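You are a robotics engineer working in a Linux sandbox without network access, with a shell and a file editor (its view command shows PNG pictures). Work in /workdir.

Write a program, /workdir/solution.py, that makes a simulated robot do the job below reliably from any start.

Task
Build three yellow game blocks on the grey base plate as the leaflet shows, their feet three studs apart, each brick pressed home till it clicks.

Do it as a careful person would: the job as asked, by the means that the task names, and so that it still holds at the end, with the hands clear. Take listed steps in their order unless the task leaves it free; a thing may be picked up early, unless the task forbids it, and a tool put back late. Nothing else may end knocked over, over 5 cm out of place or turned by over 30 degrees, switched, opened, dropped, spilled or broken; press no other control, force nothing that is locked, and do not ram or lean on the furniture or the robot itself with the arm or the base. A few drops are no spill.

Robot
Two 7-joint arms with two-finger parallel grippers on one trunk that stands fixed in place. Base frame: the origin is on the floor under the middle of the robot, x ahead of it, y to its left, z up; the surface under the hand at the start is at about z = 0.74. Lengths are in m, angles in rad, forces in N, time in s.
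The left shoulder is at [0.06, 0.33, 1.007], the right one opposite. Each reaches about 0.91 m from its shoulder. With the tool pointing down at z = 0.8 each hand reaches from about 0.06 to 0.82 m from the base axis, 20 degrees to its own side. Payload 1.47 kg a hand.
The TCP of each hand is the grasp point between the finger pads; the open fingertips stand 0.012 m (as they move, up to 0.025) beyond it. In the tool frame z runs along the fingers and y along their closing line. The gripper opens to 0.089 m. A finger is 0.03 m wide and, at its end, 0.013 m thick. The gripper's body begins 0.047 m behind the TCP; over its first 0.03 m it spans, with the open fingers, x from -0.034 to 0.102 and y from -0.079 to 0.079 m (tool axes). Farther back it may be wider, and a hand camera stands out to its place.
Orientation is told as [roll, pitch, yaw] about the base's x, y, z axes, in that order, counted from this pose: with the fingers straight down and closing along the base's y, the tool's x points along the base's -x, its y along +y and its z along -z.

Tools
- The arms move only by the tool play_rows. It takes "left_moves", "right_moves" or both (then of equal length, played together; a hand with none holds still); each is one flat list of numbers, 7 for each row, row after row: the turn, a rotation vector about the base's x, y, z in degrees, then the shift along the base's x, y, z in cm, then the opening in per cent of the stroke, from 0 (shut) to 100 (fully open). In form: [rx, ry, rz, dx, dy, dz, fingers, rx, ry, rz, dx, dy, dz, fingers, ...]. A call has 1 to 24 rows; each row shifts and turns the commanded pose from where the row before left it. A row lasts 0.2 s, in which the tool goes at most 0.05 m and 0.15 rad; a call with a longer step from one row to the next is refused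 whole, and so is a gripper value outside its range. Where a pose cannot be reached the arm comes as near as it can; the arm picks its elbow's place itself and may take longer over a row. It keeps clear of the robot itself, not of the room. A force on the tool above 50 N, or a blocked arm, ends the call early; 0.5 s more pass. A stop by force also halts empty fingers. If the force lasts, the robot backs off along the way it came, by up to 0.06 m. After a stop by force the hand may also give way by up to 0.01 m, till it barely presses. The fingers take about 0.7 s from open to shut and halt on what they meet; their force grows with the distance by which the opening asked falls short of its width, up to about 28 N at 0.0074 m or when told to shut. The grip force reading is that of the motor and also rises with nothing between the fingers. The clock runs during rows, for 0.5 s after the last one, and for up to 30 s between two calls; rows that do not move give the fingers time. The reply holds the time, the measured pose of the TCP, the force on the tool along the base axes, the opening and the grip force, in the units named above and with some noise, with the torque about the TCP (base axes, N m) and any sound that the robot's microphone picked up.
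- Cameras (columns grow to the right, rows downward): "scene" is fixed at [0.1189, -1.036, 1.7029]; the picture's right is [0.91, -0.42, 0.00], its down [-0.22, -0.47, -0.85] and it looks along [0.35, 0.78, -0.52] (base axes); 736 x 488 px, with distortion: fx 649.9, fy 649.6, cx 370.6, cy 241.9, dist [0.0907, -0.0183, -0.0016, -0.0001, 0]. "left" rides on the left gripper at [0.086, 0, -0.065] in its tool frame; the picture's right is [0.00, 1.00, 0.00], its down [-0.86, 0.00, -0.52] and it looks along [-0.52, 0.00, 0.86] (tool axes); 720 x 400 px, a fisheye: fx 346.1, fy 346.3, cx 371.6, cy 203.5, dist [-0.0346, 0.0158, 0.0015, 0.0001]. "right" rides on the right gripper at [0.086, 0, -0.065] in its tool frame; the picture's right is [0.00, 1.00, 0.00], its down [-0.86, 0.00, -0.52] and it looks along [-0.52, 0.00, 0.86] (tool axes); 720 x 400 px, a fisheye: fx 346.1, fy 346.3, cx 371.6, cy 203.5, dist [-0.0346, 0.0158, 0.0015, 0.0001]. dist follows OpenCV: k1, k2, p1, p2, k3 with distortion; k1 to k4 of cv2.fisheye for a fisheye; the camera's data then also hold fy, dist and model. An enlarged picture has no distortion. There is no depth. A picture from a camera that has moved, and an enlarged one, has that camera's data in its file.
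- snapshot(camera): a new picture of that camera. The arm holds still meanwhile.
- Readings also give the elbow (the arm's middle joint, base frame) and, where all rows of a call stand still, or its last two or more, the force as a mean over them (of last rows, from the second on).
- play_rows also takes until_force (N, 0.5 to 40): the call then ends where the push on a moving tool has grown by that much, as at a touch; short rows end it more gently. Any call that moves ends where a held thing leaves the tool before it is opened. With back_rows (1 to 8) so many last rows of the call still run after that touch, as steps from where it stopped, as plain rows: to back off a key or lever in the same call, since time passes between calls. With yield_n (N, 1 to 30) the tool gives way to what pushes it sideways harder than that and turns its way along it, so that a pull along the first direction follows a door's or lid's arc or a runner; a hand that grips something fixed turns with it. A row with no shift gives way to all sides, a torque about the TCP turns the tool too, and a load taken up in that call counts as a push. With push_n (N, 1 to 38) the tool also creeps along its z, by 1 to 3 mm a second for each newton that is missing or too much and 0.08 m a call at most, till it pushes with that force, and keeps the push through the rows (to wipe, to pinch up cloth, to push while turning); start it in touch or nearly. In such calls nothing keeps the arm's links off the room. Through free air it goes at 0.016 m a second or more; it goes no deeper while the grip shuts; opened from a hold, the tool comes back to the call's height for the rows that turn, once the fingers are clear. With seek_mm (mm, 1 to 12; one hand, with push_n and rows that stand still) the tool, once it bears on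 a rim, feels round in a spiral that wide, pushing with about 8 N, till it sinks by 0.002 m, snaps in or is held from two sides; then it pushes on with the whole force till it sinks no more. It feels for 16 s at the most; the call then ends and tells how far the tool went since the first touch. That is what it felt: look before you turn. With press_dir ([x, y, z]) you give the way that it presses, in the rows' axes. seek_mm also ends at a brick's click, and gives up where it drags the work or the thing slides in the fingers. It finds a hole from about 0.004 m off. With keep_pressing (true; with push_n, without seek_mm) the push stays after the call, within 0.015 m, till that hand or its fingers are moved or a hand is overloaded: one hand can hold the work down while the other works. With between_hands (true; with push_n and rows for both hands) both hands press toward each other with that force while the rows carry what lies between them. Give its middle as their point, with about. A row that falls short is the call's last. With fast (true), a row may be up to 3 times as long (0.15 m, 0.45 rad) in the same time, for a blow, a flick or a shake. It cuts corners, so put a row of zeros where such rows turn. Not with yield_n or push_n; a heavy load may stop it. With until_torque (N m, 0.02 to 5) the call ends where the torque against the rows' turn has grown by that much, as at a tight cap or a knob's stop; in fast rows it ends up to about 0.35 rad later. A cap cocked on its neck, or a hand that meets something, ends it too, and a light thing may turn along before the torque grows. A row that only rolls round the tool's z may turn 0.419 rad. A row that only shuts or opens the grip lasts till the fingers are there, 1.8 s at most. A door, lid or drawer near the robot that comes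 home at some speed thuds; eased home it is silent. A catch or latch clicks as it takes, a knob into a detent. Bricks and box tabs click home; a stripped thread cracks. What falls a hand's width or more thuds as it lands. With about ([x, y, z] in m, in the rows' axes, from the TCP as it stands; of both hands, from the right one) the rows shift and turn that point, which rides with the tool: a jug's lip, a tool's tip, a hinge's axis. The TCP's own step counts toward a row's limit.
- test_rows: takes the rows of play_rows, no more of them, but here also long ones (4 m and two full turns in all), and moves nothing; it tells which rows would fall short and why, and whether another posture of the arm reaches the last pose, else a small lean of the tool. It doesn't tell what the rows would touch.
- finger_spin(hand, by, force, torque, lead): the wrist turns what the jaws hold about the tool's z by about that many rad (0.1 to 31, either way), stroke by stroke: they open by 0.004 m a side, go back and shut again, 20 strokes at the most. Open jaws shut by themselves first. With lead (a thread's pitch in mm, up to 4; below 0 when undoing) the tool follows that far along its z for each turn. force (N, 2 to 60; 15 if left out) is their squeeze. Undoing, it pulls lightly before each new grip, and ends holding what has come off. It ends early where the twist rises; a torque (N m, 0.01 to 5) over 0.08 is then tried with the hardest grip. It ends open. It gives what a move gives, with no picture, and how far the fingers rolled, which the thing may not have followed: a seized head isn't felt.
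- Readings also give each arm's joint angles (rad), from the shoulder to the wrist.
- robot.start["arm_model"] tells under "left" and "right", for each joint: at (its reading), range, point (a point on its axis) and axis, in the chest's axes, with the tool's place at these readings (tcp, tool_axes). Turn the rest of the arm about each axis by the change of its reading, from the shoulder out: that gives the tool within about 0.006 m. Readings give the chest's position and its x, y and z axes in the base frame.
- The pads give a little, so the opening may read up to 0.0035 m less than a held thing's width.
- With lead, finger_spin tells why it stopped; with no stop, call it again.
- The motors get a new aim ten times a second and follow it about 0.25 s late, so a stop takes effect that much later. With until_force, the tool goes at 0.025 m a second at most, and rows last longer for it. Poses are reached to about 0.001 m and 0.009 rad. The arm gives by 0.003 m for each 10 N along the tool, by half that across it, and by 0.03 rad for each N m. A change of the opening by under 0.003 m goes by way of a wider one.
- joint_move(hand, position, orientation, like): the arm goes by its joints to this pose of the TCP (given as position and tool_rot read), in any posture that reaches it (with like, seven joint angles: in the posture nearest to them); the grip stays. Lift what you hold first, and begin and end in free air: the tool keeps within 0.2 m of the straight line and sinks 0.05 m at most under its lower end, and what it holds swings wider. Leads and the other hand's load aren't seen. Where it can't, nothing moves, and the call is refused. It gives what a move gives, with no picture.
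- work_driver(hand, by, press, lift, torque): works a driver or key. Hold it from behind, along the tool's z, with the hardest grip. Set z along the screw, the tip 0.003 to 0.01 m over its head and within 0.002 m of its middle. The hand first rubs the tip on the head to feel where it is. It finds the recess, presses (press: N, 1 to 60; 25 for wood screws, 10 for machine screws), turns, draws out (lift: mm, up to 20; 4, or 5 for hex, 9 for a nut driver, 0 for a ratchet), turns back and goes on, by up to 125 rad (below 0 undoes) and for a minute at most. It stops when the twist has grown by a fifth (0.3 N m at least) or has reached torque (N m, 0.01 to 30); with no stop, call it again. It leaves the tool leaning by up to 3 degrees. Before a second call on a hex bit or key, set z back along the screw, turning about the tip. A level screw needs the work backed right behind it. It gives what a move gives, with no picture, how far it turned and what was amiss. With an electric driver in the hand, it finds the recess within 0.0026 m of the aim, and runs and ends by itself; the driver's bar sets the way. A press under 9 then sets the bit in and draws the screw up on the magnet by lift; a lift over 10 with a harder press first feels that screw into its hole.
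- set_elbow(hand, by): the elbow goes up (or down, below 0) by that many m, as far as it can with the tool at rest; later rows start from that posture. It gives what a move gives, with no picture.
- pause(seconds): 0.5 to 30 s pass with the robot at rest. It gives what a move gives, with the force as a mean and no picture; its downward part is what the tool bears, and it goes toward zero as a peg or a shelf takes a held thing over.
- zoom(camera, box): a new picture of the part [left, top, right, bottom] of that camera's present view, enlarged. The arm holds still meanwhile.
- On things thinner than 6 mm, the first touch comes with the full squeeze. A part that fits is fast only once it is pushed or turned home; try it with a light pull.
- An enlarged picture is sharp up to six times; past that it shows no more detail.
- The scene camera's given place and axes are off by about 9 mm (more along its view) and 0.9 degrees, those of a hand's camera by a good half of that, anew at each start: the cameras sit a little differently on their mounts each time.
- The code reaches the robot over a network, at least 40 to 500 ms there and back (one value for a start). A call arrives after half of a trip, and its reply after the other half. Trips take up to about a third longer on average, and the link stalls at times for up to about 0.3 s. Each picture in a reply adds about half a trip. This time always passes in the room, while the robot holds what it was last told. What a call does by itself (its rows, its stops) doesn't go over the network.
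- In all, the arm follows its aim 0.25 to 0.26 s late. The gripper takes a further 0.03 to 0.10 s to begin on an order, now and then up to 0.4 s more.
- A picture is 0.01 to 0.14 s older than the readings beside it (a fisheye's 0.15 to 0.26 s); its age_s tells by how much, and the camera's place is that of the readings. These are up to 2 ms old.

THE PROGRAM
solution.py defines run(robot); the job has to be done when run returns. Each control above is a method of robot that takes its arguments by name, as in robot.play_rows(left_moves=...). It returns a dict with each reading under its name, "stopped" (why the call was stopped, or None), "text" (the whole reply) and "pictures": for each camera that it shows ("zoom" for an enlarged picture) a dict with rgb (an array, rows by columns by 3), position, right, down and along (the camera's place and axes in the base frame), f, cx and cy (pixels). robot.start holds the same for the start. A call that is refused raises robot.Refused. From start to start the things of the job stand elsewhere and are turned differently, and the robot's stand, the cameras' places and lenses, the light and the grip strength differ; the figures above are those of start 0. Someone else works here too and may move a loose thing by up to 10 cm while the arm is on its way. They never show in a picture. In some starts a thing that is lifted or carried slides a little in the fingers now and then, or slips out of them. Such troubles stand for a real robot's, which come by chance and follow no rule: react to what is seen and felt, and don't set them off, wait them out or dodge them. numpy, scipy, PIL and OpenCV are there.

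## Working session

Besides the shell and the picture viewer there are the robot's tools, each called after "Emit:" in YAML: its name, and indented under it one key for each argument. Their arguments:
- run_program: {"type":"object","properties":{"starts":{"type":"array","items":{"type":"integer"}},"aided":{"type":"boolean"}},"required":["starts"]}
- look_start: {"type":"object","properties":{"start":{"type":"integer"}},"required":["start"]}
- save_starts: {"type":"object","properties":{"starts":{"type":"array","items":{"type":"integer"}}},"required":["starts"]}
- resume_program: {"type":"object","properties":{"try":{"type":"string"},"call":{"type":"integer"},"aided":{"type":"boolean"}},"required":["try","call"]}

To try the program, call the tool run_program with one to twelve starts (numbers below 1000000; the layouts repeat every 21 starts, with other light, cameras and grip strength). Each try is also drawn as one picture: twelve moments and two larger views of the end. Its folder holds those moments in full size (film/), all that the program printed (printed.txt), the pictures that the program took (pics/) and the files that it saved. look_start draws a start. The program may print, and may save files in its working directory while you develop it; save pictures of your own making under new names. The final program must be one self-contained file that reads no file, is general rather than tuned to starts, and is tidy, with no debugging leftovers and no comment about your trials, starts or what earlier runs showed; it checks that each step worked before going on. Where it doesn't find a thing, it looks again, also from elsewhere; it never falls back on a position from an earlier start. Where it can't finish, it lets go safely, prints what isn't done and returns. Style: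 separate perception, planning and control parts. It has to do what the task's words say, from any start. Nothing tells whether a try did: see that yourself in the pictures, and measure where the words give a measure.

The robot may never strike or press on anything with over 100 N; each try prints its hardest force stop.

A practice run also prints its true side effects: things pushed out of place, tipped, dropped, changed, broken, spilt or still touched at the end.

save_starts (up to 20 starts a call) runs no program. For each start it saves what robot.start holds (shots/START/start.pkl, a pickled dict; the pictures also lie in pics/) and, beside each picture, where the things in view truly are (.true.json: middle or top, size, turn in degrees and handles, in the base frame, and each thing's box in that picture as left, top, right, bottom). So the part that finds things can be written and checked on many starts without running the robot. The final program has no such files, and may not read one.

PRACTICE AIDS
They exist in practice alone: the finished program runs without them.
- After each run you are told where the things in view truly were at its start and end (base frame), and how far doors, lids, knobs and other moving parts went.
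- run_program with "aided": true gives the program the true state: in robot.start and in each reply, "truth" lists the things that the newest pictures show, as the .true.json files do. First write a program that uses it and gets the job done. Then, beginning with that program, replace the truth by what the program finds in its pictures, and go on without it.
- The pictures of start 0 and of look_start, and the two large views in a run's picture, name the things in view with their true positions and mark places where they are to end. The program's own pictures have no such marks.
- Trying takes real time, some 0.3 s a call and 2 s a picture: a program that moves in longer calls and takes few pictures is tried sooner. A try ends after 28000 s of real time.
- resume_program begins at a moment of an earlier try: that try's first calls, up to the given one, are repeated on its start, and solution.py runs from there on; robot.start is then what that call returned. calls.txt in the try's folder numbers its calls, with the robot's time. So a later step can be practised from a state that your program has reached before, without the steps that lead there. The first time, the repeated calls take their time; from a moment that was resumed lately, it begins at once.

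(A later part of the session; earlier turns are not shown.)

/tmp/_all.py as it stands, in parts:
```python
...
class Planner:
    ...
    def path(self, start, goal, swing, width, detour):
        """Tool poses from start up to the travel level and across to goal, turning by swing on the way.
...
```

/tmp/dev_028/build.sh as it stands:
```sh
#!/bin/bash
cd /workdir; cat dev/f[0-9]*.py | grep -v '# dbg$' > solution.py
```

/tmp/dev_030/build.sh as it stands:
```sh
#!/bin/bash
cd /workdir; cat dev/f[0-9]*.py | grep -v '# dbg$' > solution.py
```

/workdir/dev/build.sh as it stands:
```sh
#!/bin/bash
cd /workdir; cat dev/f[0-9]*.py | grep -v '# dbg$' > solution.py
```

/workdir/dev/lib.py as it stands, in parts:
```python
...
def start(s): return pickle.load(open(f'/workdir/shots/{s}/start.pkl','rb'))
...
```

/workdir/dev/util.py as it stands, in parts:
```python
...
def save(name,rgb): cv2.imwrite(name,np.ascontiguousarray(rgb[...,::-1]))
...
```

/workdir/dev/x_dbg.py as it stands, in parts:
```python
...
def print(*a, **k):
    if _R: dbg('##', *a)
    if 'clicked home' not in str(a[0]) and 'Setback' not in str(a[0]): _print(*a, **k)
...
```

```bash
cd /workdir && head -5 runs/037_start54/calls.txt | cut -c1-250; grep -c -i click runs/037_start54/calls.txt; cat dev/x_dbg.py | head -70; grep -n -B14 -A6 "Brick 6 may not" runs/034_start23/dbg.txt | cut -c1-170; grep -n -B14 -A6 "Brick 13 may not" runs/034_start31/dbg.txt | cut -c1-170
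```

```text
1 3.0 s play_rows
2 6.1 s joint_move
3 9.6 s joint_move
4 11.0 s play_rows
5 12.1 s pause
0

np.set_printoptions(precision=2, suppress=True, linewidth=170)
def fmt(T): return str(T[:3, 3] * 1000) + str(np.degrees(rotvec_of(T)) if T[2, 2] > 0 else np.degrees([yaw_of(T), np.arcsin(T[2, 0])]))
_R = []
def dbg(*a):
    open('dbg.txt', 'a').write(' '.join(['%d/%d %.0fs' % (len(_R[0].log) - 1, sum(len(r['pictures']) for _, _, r in _R[0].log[1:]), _R[0].t)] + [str(x) for x in a]) + '\n') if _R else _print(*a)
_print = print
def print(*a, **k):
    if _R: dbg('##', *a)
    if 'clicked home' not in str(a[0]) and 'Setback' not in str(a[0]): _print(*a, **k)
LIMIT, SETBACKS, STEPS, STATE, SCRIPT = 16, 15, 200, None, None
def get_state(job, start):
    sc = job.scene; r = sc.room; p = dict(start['pictures']['left']); p['rgb'] = p['rgb'].shape if hasattr(p['rgb'], 'shape') else p['rgb']
    return dict(mount=job.arm.mount, table_z=sc.table_z, room=[(b.point, b.inward) for b in (r.wall, r.front, r.leaflet, r.board, r.board_end)], plate=sc.plate, built=list(sc.built),
                loose=[(b.pose, b.sure) for b in sc.loose], hold=sc.hold and (sc.hold.pose, sc.hold.span, sc.hold.true, sc.hold.caught), perched=sc.perched, opening=job.arm.opening, bias=job.arm.bias,
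                start={k: start[k] for k in ('arm_model', 'chest position', 'chest axes')}, pic=p, stale=sc.stale, failed=list(job.picker.failed), tool=job.arm.tool, joints=job.arm.joints)
def make_job(robot, st):
    if st is None: return Job(robot)
    robot.start = {**robot.start, **st['start'], 'pictures': {'left': {**st['pic'], 'rgb': np.zeros(st['pic']['rgb'], np.uint8)}}}
    job = Job(robot); sc = job.scene;  job.arm.mount = st['mount']; sc.table_z = st['table_z']; sc.room = Room(*(Border(*b) for b in st['room'])); sc.plate = st['plate']; sc.built = list(st['built']); sc.todo = sc.todo[len(sc.built):]
    sc.loose = [Brick(*b) for b in st['loose']]; sc.hold = st['hold'] and Hold(*st['hold']); sc.perched = st['perched']; job.arm.opening = st['opening']; job.arm.bias = st['bias']
    sc.slack = 0.002; job.scout.calibrated = True; sc.stale = st.get('stale', False); job.picker.failed = list(st.get('failed', []))
    return job
class _Done(Exception): pass
def run(robot):
    import base64, zlib, traceback
    robot = _Rec(robot); _R.append(robot); states = {}
    st = STATE and _pk.loads(zlib.decompress(base64.b64decode(STATE)))
    try:
        job = make_job(robot, st); job.MOST_SETBACKS = SETBACKS; job.MOST_STEPS = STEPS; step = job.step; job.limit = LIMIT
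        def hook():
            if job.scout.calibrated: states[len(robot.log) - 1] = get_state(job, robot.start)
            if len(job.scene.built) >= job.limit: raise _Done()
            return step()
        job.step = hook
        SCRIPT(job) if SCRIPT else job.run() if st is None else (job.build(), job.finish())
    except _Done: print('limit')
    except Exception: dbg(traceback.format_exc()); print('CRASH', traceback.format_exc()[-300:])
    finally: robot.dump(); _pk.dump((st, states), open('states.pkl', 'wb'))
114-247/47 305s    held q 0.68 [-0.05  0.04 -0.  ][ 0.   -0.   -0.01]
115-247/47 305s set on 5 [644.04 322.69 769.93][-156.85    0.12]
116-250/48 308s    plate q 0.64 [0.25 0.14 0.  ][ 0.    0.   -0.12] 1204
117-250/48 308s    slide 0.24 0.0317
118-255/48 314s    try [0.07 0.05 1.46 0.16] [ 0.09 -0.11  0.14] -0.696
119-256/49 314s    plate q 0.71 [-0.04 -0.18  0.  ][-0.   -0.    0.24] 224
120-256/49 314s    seat q 0.68 [ 0.02 -0.08  1.41][-0.   -0.   -0.04] guess [ 0.05 -0.    1.41][ 0.18 -0.05 -0.11]
121-257/49 317s    pre [-1.26 -0.13 10.78] 5 [-0.03 -0.29  1.14][ 0.12 -0.02 -0.19]
122-262/50 322s    plate q 0.78 [-0.1 -0.8 -0. ][-0.    0.   -0.08] 402
123-262/50 322s    seat q 0.84 [ 0.   -0.14  1.4 ][-0.   -0.   -0.03] guess [-0.   0.   1.4][0. 0. 0.]
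124-266/50 328s    press [ 0.46  0.03 25.8 ] 0  [0.25 0.21 0.56][-0.11 -0.17  0.04]
125-267/50 330s    press [ 1.12  0.34 30.69] 1  [ 0.24 -0.01  1.76][-0.29 -0.23  0.04]
126-270/51 332s    plate q 0.76 [0.37 2.05 0.  ][ 0.   -0.    0.06] 320
127-270/51 332s    seat q 0.00 [0. 0. 0.][-0. -0.  0.] guess [0. 0. 0.][0. 0. 0.]
128:270/51 332s ## Brick 6 may not be home.
129-281/54 349s    plate q 0.69 [ 0.26 -0.3  -0.  ][0.   0.   0.15] 1360
130-281/54 349s    level [-0.1   0.08  0.16][ 0.    0.   -0.08]
131-281/54 349s    found True [633.08 318.76 747.76] tilt 1
132-281/54 349s    resolve 0.00015626105313573625 [ 0.02  0.14 -0.02  0.06]
133-281/54 349s ## Brick 6 is seen to be home.
134-281/54 349s take True [629.78 422.11 739.79][-0.    0.   98.68] tool [629.78 422.11 766.85][-171.32    0.  ] 0.042 0.00
317-646/117 884s    seat q 0.78 [ 0.05 -0.23  1.89][-0.    0.   -0.29] guess [ 0.01 -0.05  1.89][ 0.13  0.2  -0.03]
318-649/117 888s    try [ 0.17 -0.07  1.77  0.03] [-0.08 -0.17 -0.14] -0.712
319-650/118 888s    plate q 0.83 [-0.1   0.07  0.  ][-0.    0.   -0.04] 653
320-650/118 888s    seat q 0.79 [-0.07 -0.1   1.89][-0.    0.   -0.32] guess [-0.09  0.05  1.89][0.13 0.2  0.  ]
321-653/118 892s    try [0.21 0.32 1.71 0.59] [ 0.61 -0.61  1.64] -0.710
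322-654/119 892s    plate q 0.83 [-0.47  0.31  0.  ][-0.    0.    0.47] 643
323-654/119 892s    seat q 0.77 [ 0.01 -0.15  1.54][-0.    0.   -0.21] guess [-0.02  0.05  1.54][0.16 0.11 0.01]
324-655/119 895s    pre [-1.14 -0.06 12.54] 12 [-0.16  0.07  1.45][-0.13 -0.03  0.12]
325-662/120 904s    plate q 0.84 [-0.03 -0.03  0.  ][-0.    0.    0.02] 639
326-662/120 904s    seat q 0.87 [ 0.01 -0.11  1.4 ][-0.    0.    0.11] guess [0.  0.  1.4][0. 0. 0.]
327-666/120 911s    press [ 0.46 -0.05 26.17] 0  [-0.09  0.14  0.81][ 0.17 -0.11 -0.17]
328-667/120 913s    press [ 0.24  0.18 30.9 ] 1  [0.01 0.11 2.21][ 0.   -0.11  0.12]
329-670/121 916s    plate q 0.83 [0.4  0.21 0.  ][-0.    0.   -0.02] 645
330-670/121 916s    seat q 0.72 [ 0.16  0.43 -0.  ][-0.   0.  -0.3] guess [0. 0. 0.][0. 0. 0.]
331:670/121 916s ## Brick 13 may not be home.
332-681/124 934s    plate q 0.53 [ 0.01 -0.03 -0.  ][-0.   -0.    0.05] 1508
333-681/124 934s    level [ 0.02 -0.01 -0.06][-0.    0.   -0.05]
334-681/124 934s    found True [578.53 359.9  776.91] tilt 1
335-681/124 934s    resolve 0.00027023261149582676 [ 0.05 -0.26  0.09 -0.02]
336-681/124 934s ## Brick 13 is seen to be home.
337-681/124 934s take False [787.41 226.96 740.02][  0.    0.  130.5] tool [787.85 226.45 770.1 ][-49.5 -15. ] 0.026 0.08
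```

```bash
cd /workdir && python3 - <<'E'
L=[l.split() for l in open('runs/037_start54/calls.txt')]
code={'play_rows':'r','joint_move':'J','pause':'p','zoom':'Z','snapshot':'S'}
s=''.join(code.get(l[3],'?') for l in L)
import re
print(len(s)); 
# a press: close look, shut fingers, joint move, touch, 1-5 pushes, retreat
for k,m in enumerate(re.finditer(r'ZrJr(r+)(p?Z?)',s),1):
    print(k, 'call',m.start()+1, L[m.start()][1],'s', 'pushes',len(m.group(1))-1, 'then', s[m.end(1):m.end(1)+16])
E
./dev/build.sh; cmp solution.py runs/037_start54/solution.py && echo "solution.py is the file that was tried"; grep -nE "open\(|dbg|truth|pickle|start [0-9]|trial|TODO" solution.py | grep -v is_open; python3 -m pyflakes solution.py 2>&1 | head
```

```text
783
1 call 61 90.0 s pushes 2 then pZrpZrJrpZrpZrpJ
2 call 105 138.4 s pushes 2 then pZrpZrJrpZrpZrpJ
3 call 149 186.2 s pushes 2 then pZrpZrJrpZrpZrpJ
4 call 190 231.3 s pushes 1 then pZrJrpZrJrpZrpZr
5 call 235 293.2 s pushes 2 then pZrpZrJrpZrpZrpJ
6 call 279 342.9 s pushes 1 then pZrpZrJrpZrpZrpJ
7 call 350 412.4 s pushes 2 then pZrpZrJrpZrpZrpJ
8 call 381 450.3 s pushes 2 then pZrpZrJrpZrJrpZr
9 call 448 519.7 s pushes 2 then pZrJrpZrJrpZrpZr
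10 call 481 560.4 s pushes 2 then pZrpZrJrprpZrrrp
11 call 526 621.3 s pushes 1 then pZrpZrrJrprpZrrr
12 call 590 695.9 s pushes 3 then pZrpZrJrprpZrrrp
13 call 671 785.7 s pushes 1 then pZrJrpZrJrprpZrr
14 call 717 846.5 s pushes 1 then pZrpZrJrprrrrpZr
15 call 757 901.7 s pushes 2 then pZrprJrpZrJrpZrp
solution.py is the file that was tried
python3.13: No module named pyflakes
```

```bash
cd /workdir && python3 - <<'E'
from PIL import Image, ImageDraw
import glob, os
runs=sorted(glob.glob('runs/036_*')+glob.glob('runs/037_*'))
W=Image.new('RGB',(4*380,3*380),'white')
for k,r in enumerate(runs):
    p=sorted(glob.glob(r+'/pics/*_zoom.png'),key=lambda n:int(os.path.basename(n).split('_')[0]))[-1]
    im=Image.open(p).convert('RGB').resize((380,380),Image.LANCZOS)
    ImageDraw.Draw(im).text((5,5),r.split('_')[1],fill='white')
    W.paste(im,(380*(k%4),380*(k//4)))
W.save('pics/ends.png')
E
grep -h "Setback\|may not\|slid" runs/03[67]_*/printed.txt | sed 's/[0-9]\+/N/g' | sort | uniq -c
```

```text
      7 Brick N may not be home.
      1 Setback at brick N: a brick has turned up in a new place.
      5 Setback at brick N: stopped in row N (left hand): the held thing left the tool; the commanded pose is now the measured one.
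      3 Setback at brick N: the brick is not where it was.
      2 Setback at brick N: the fingers did not close on the brick as planned.
```

View /workdir/pics/ends.png

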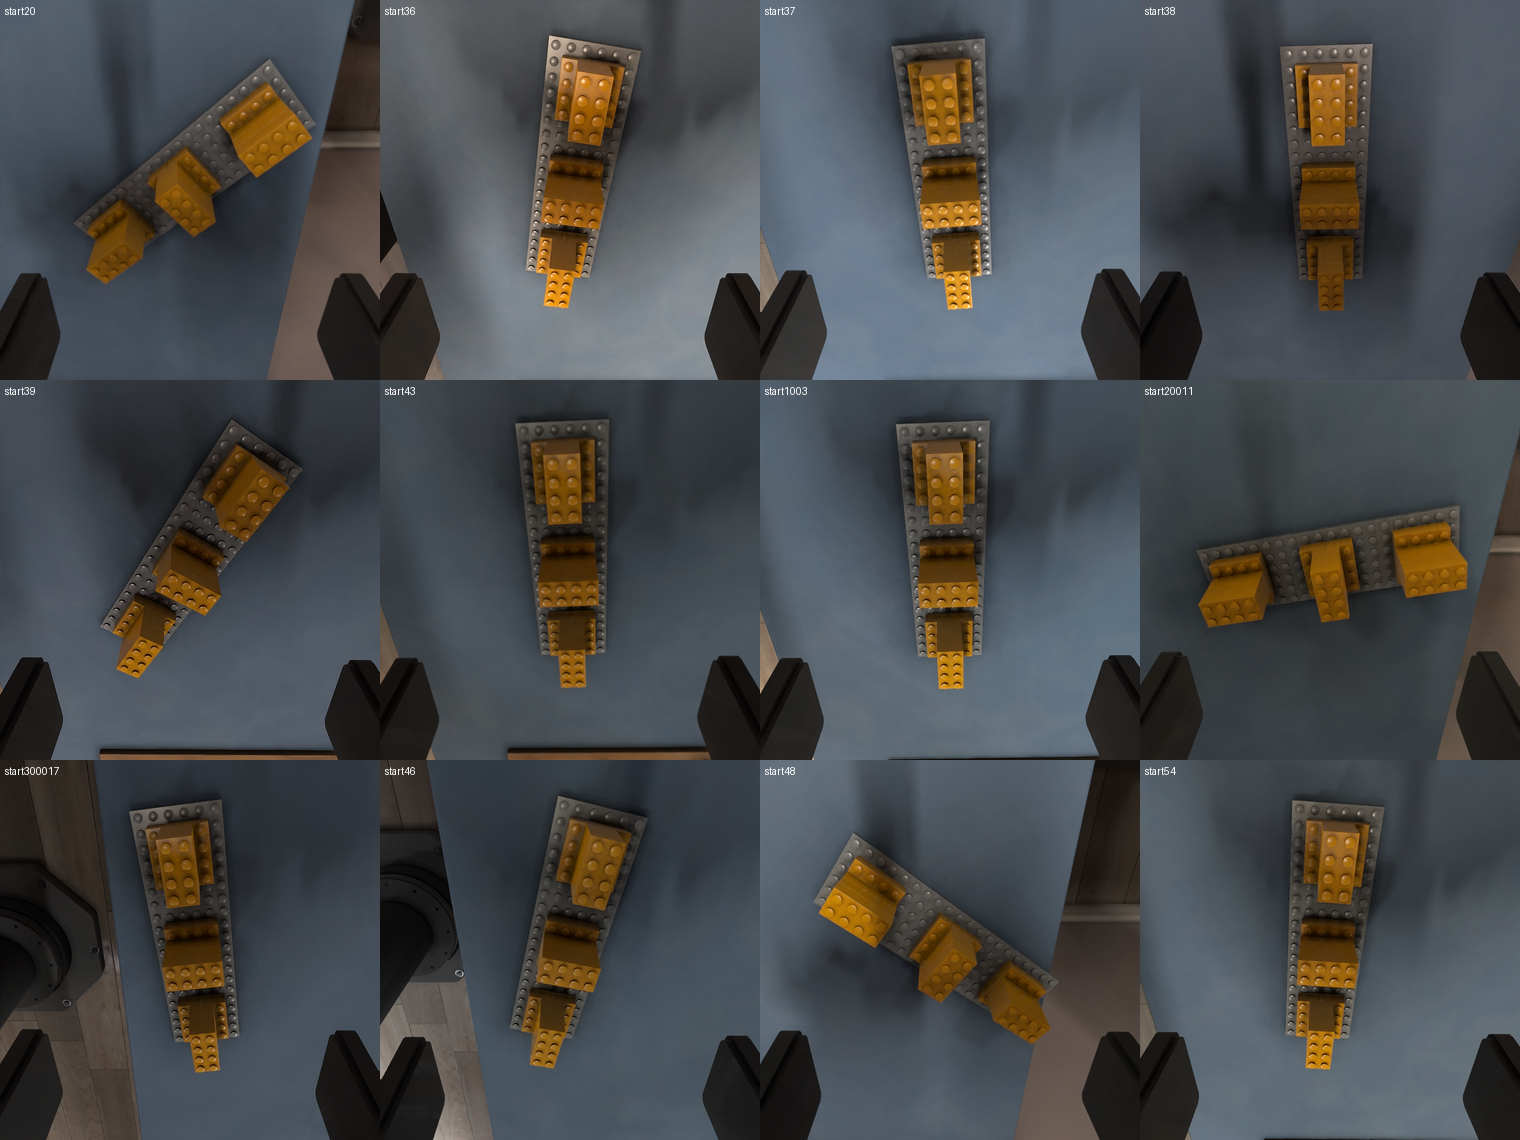

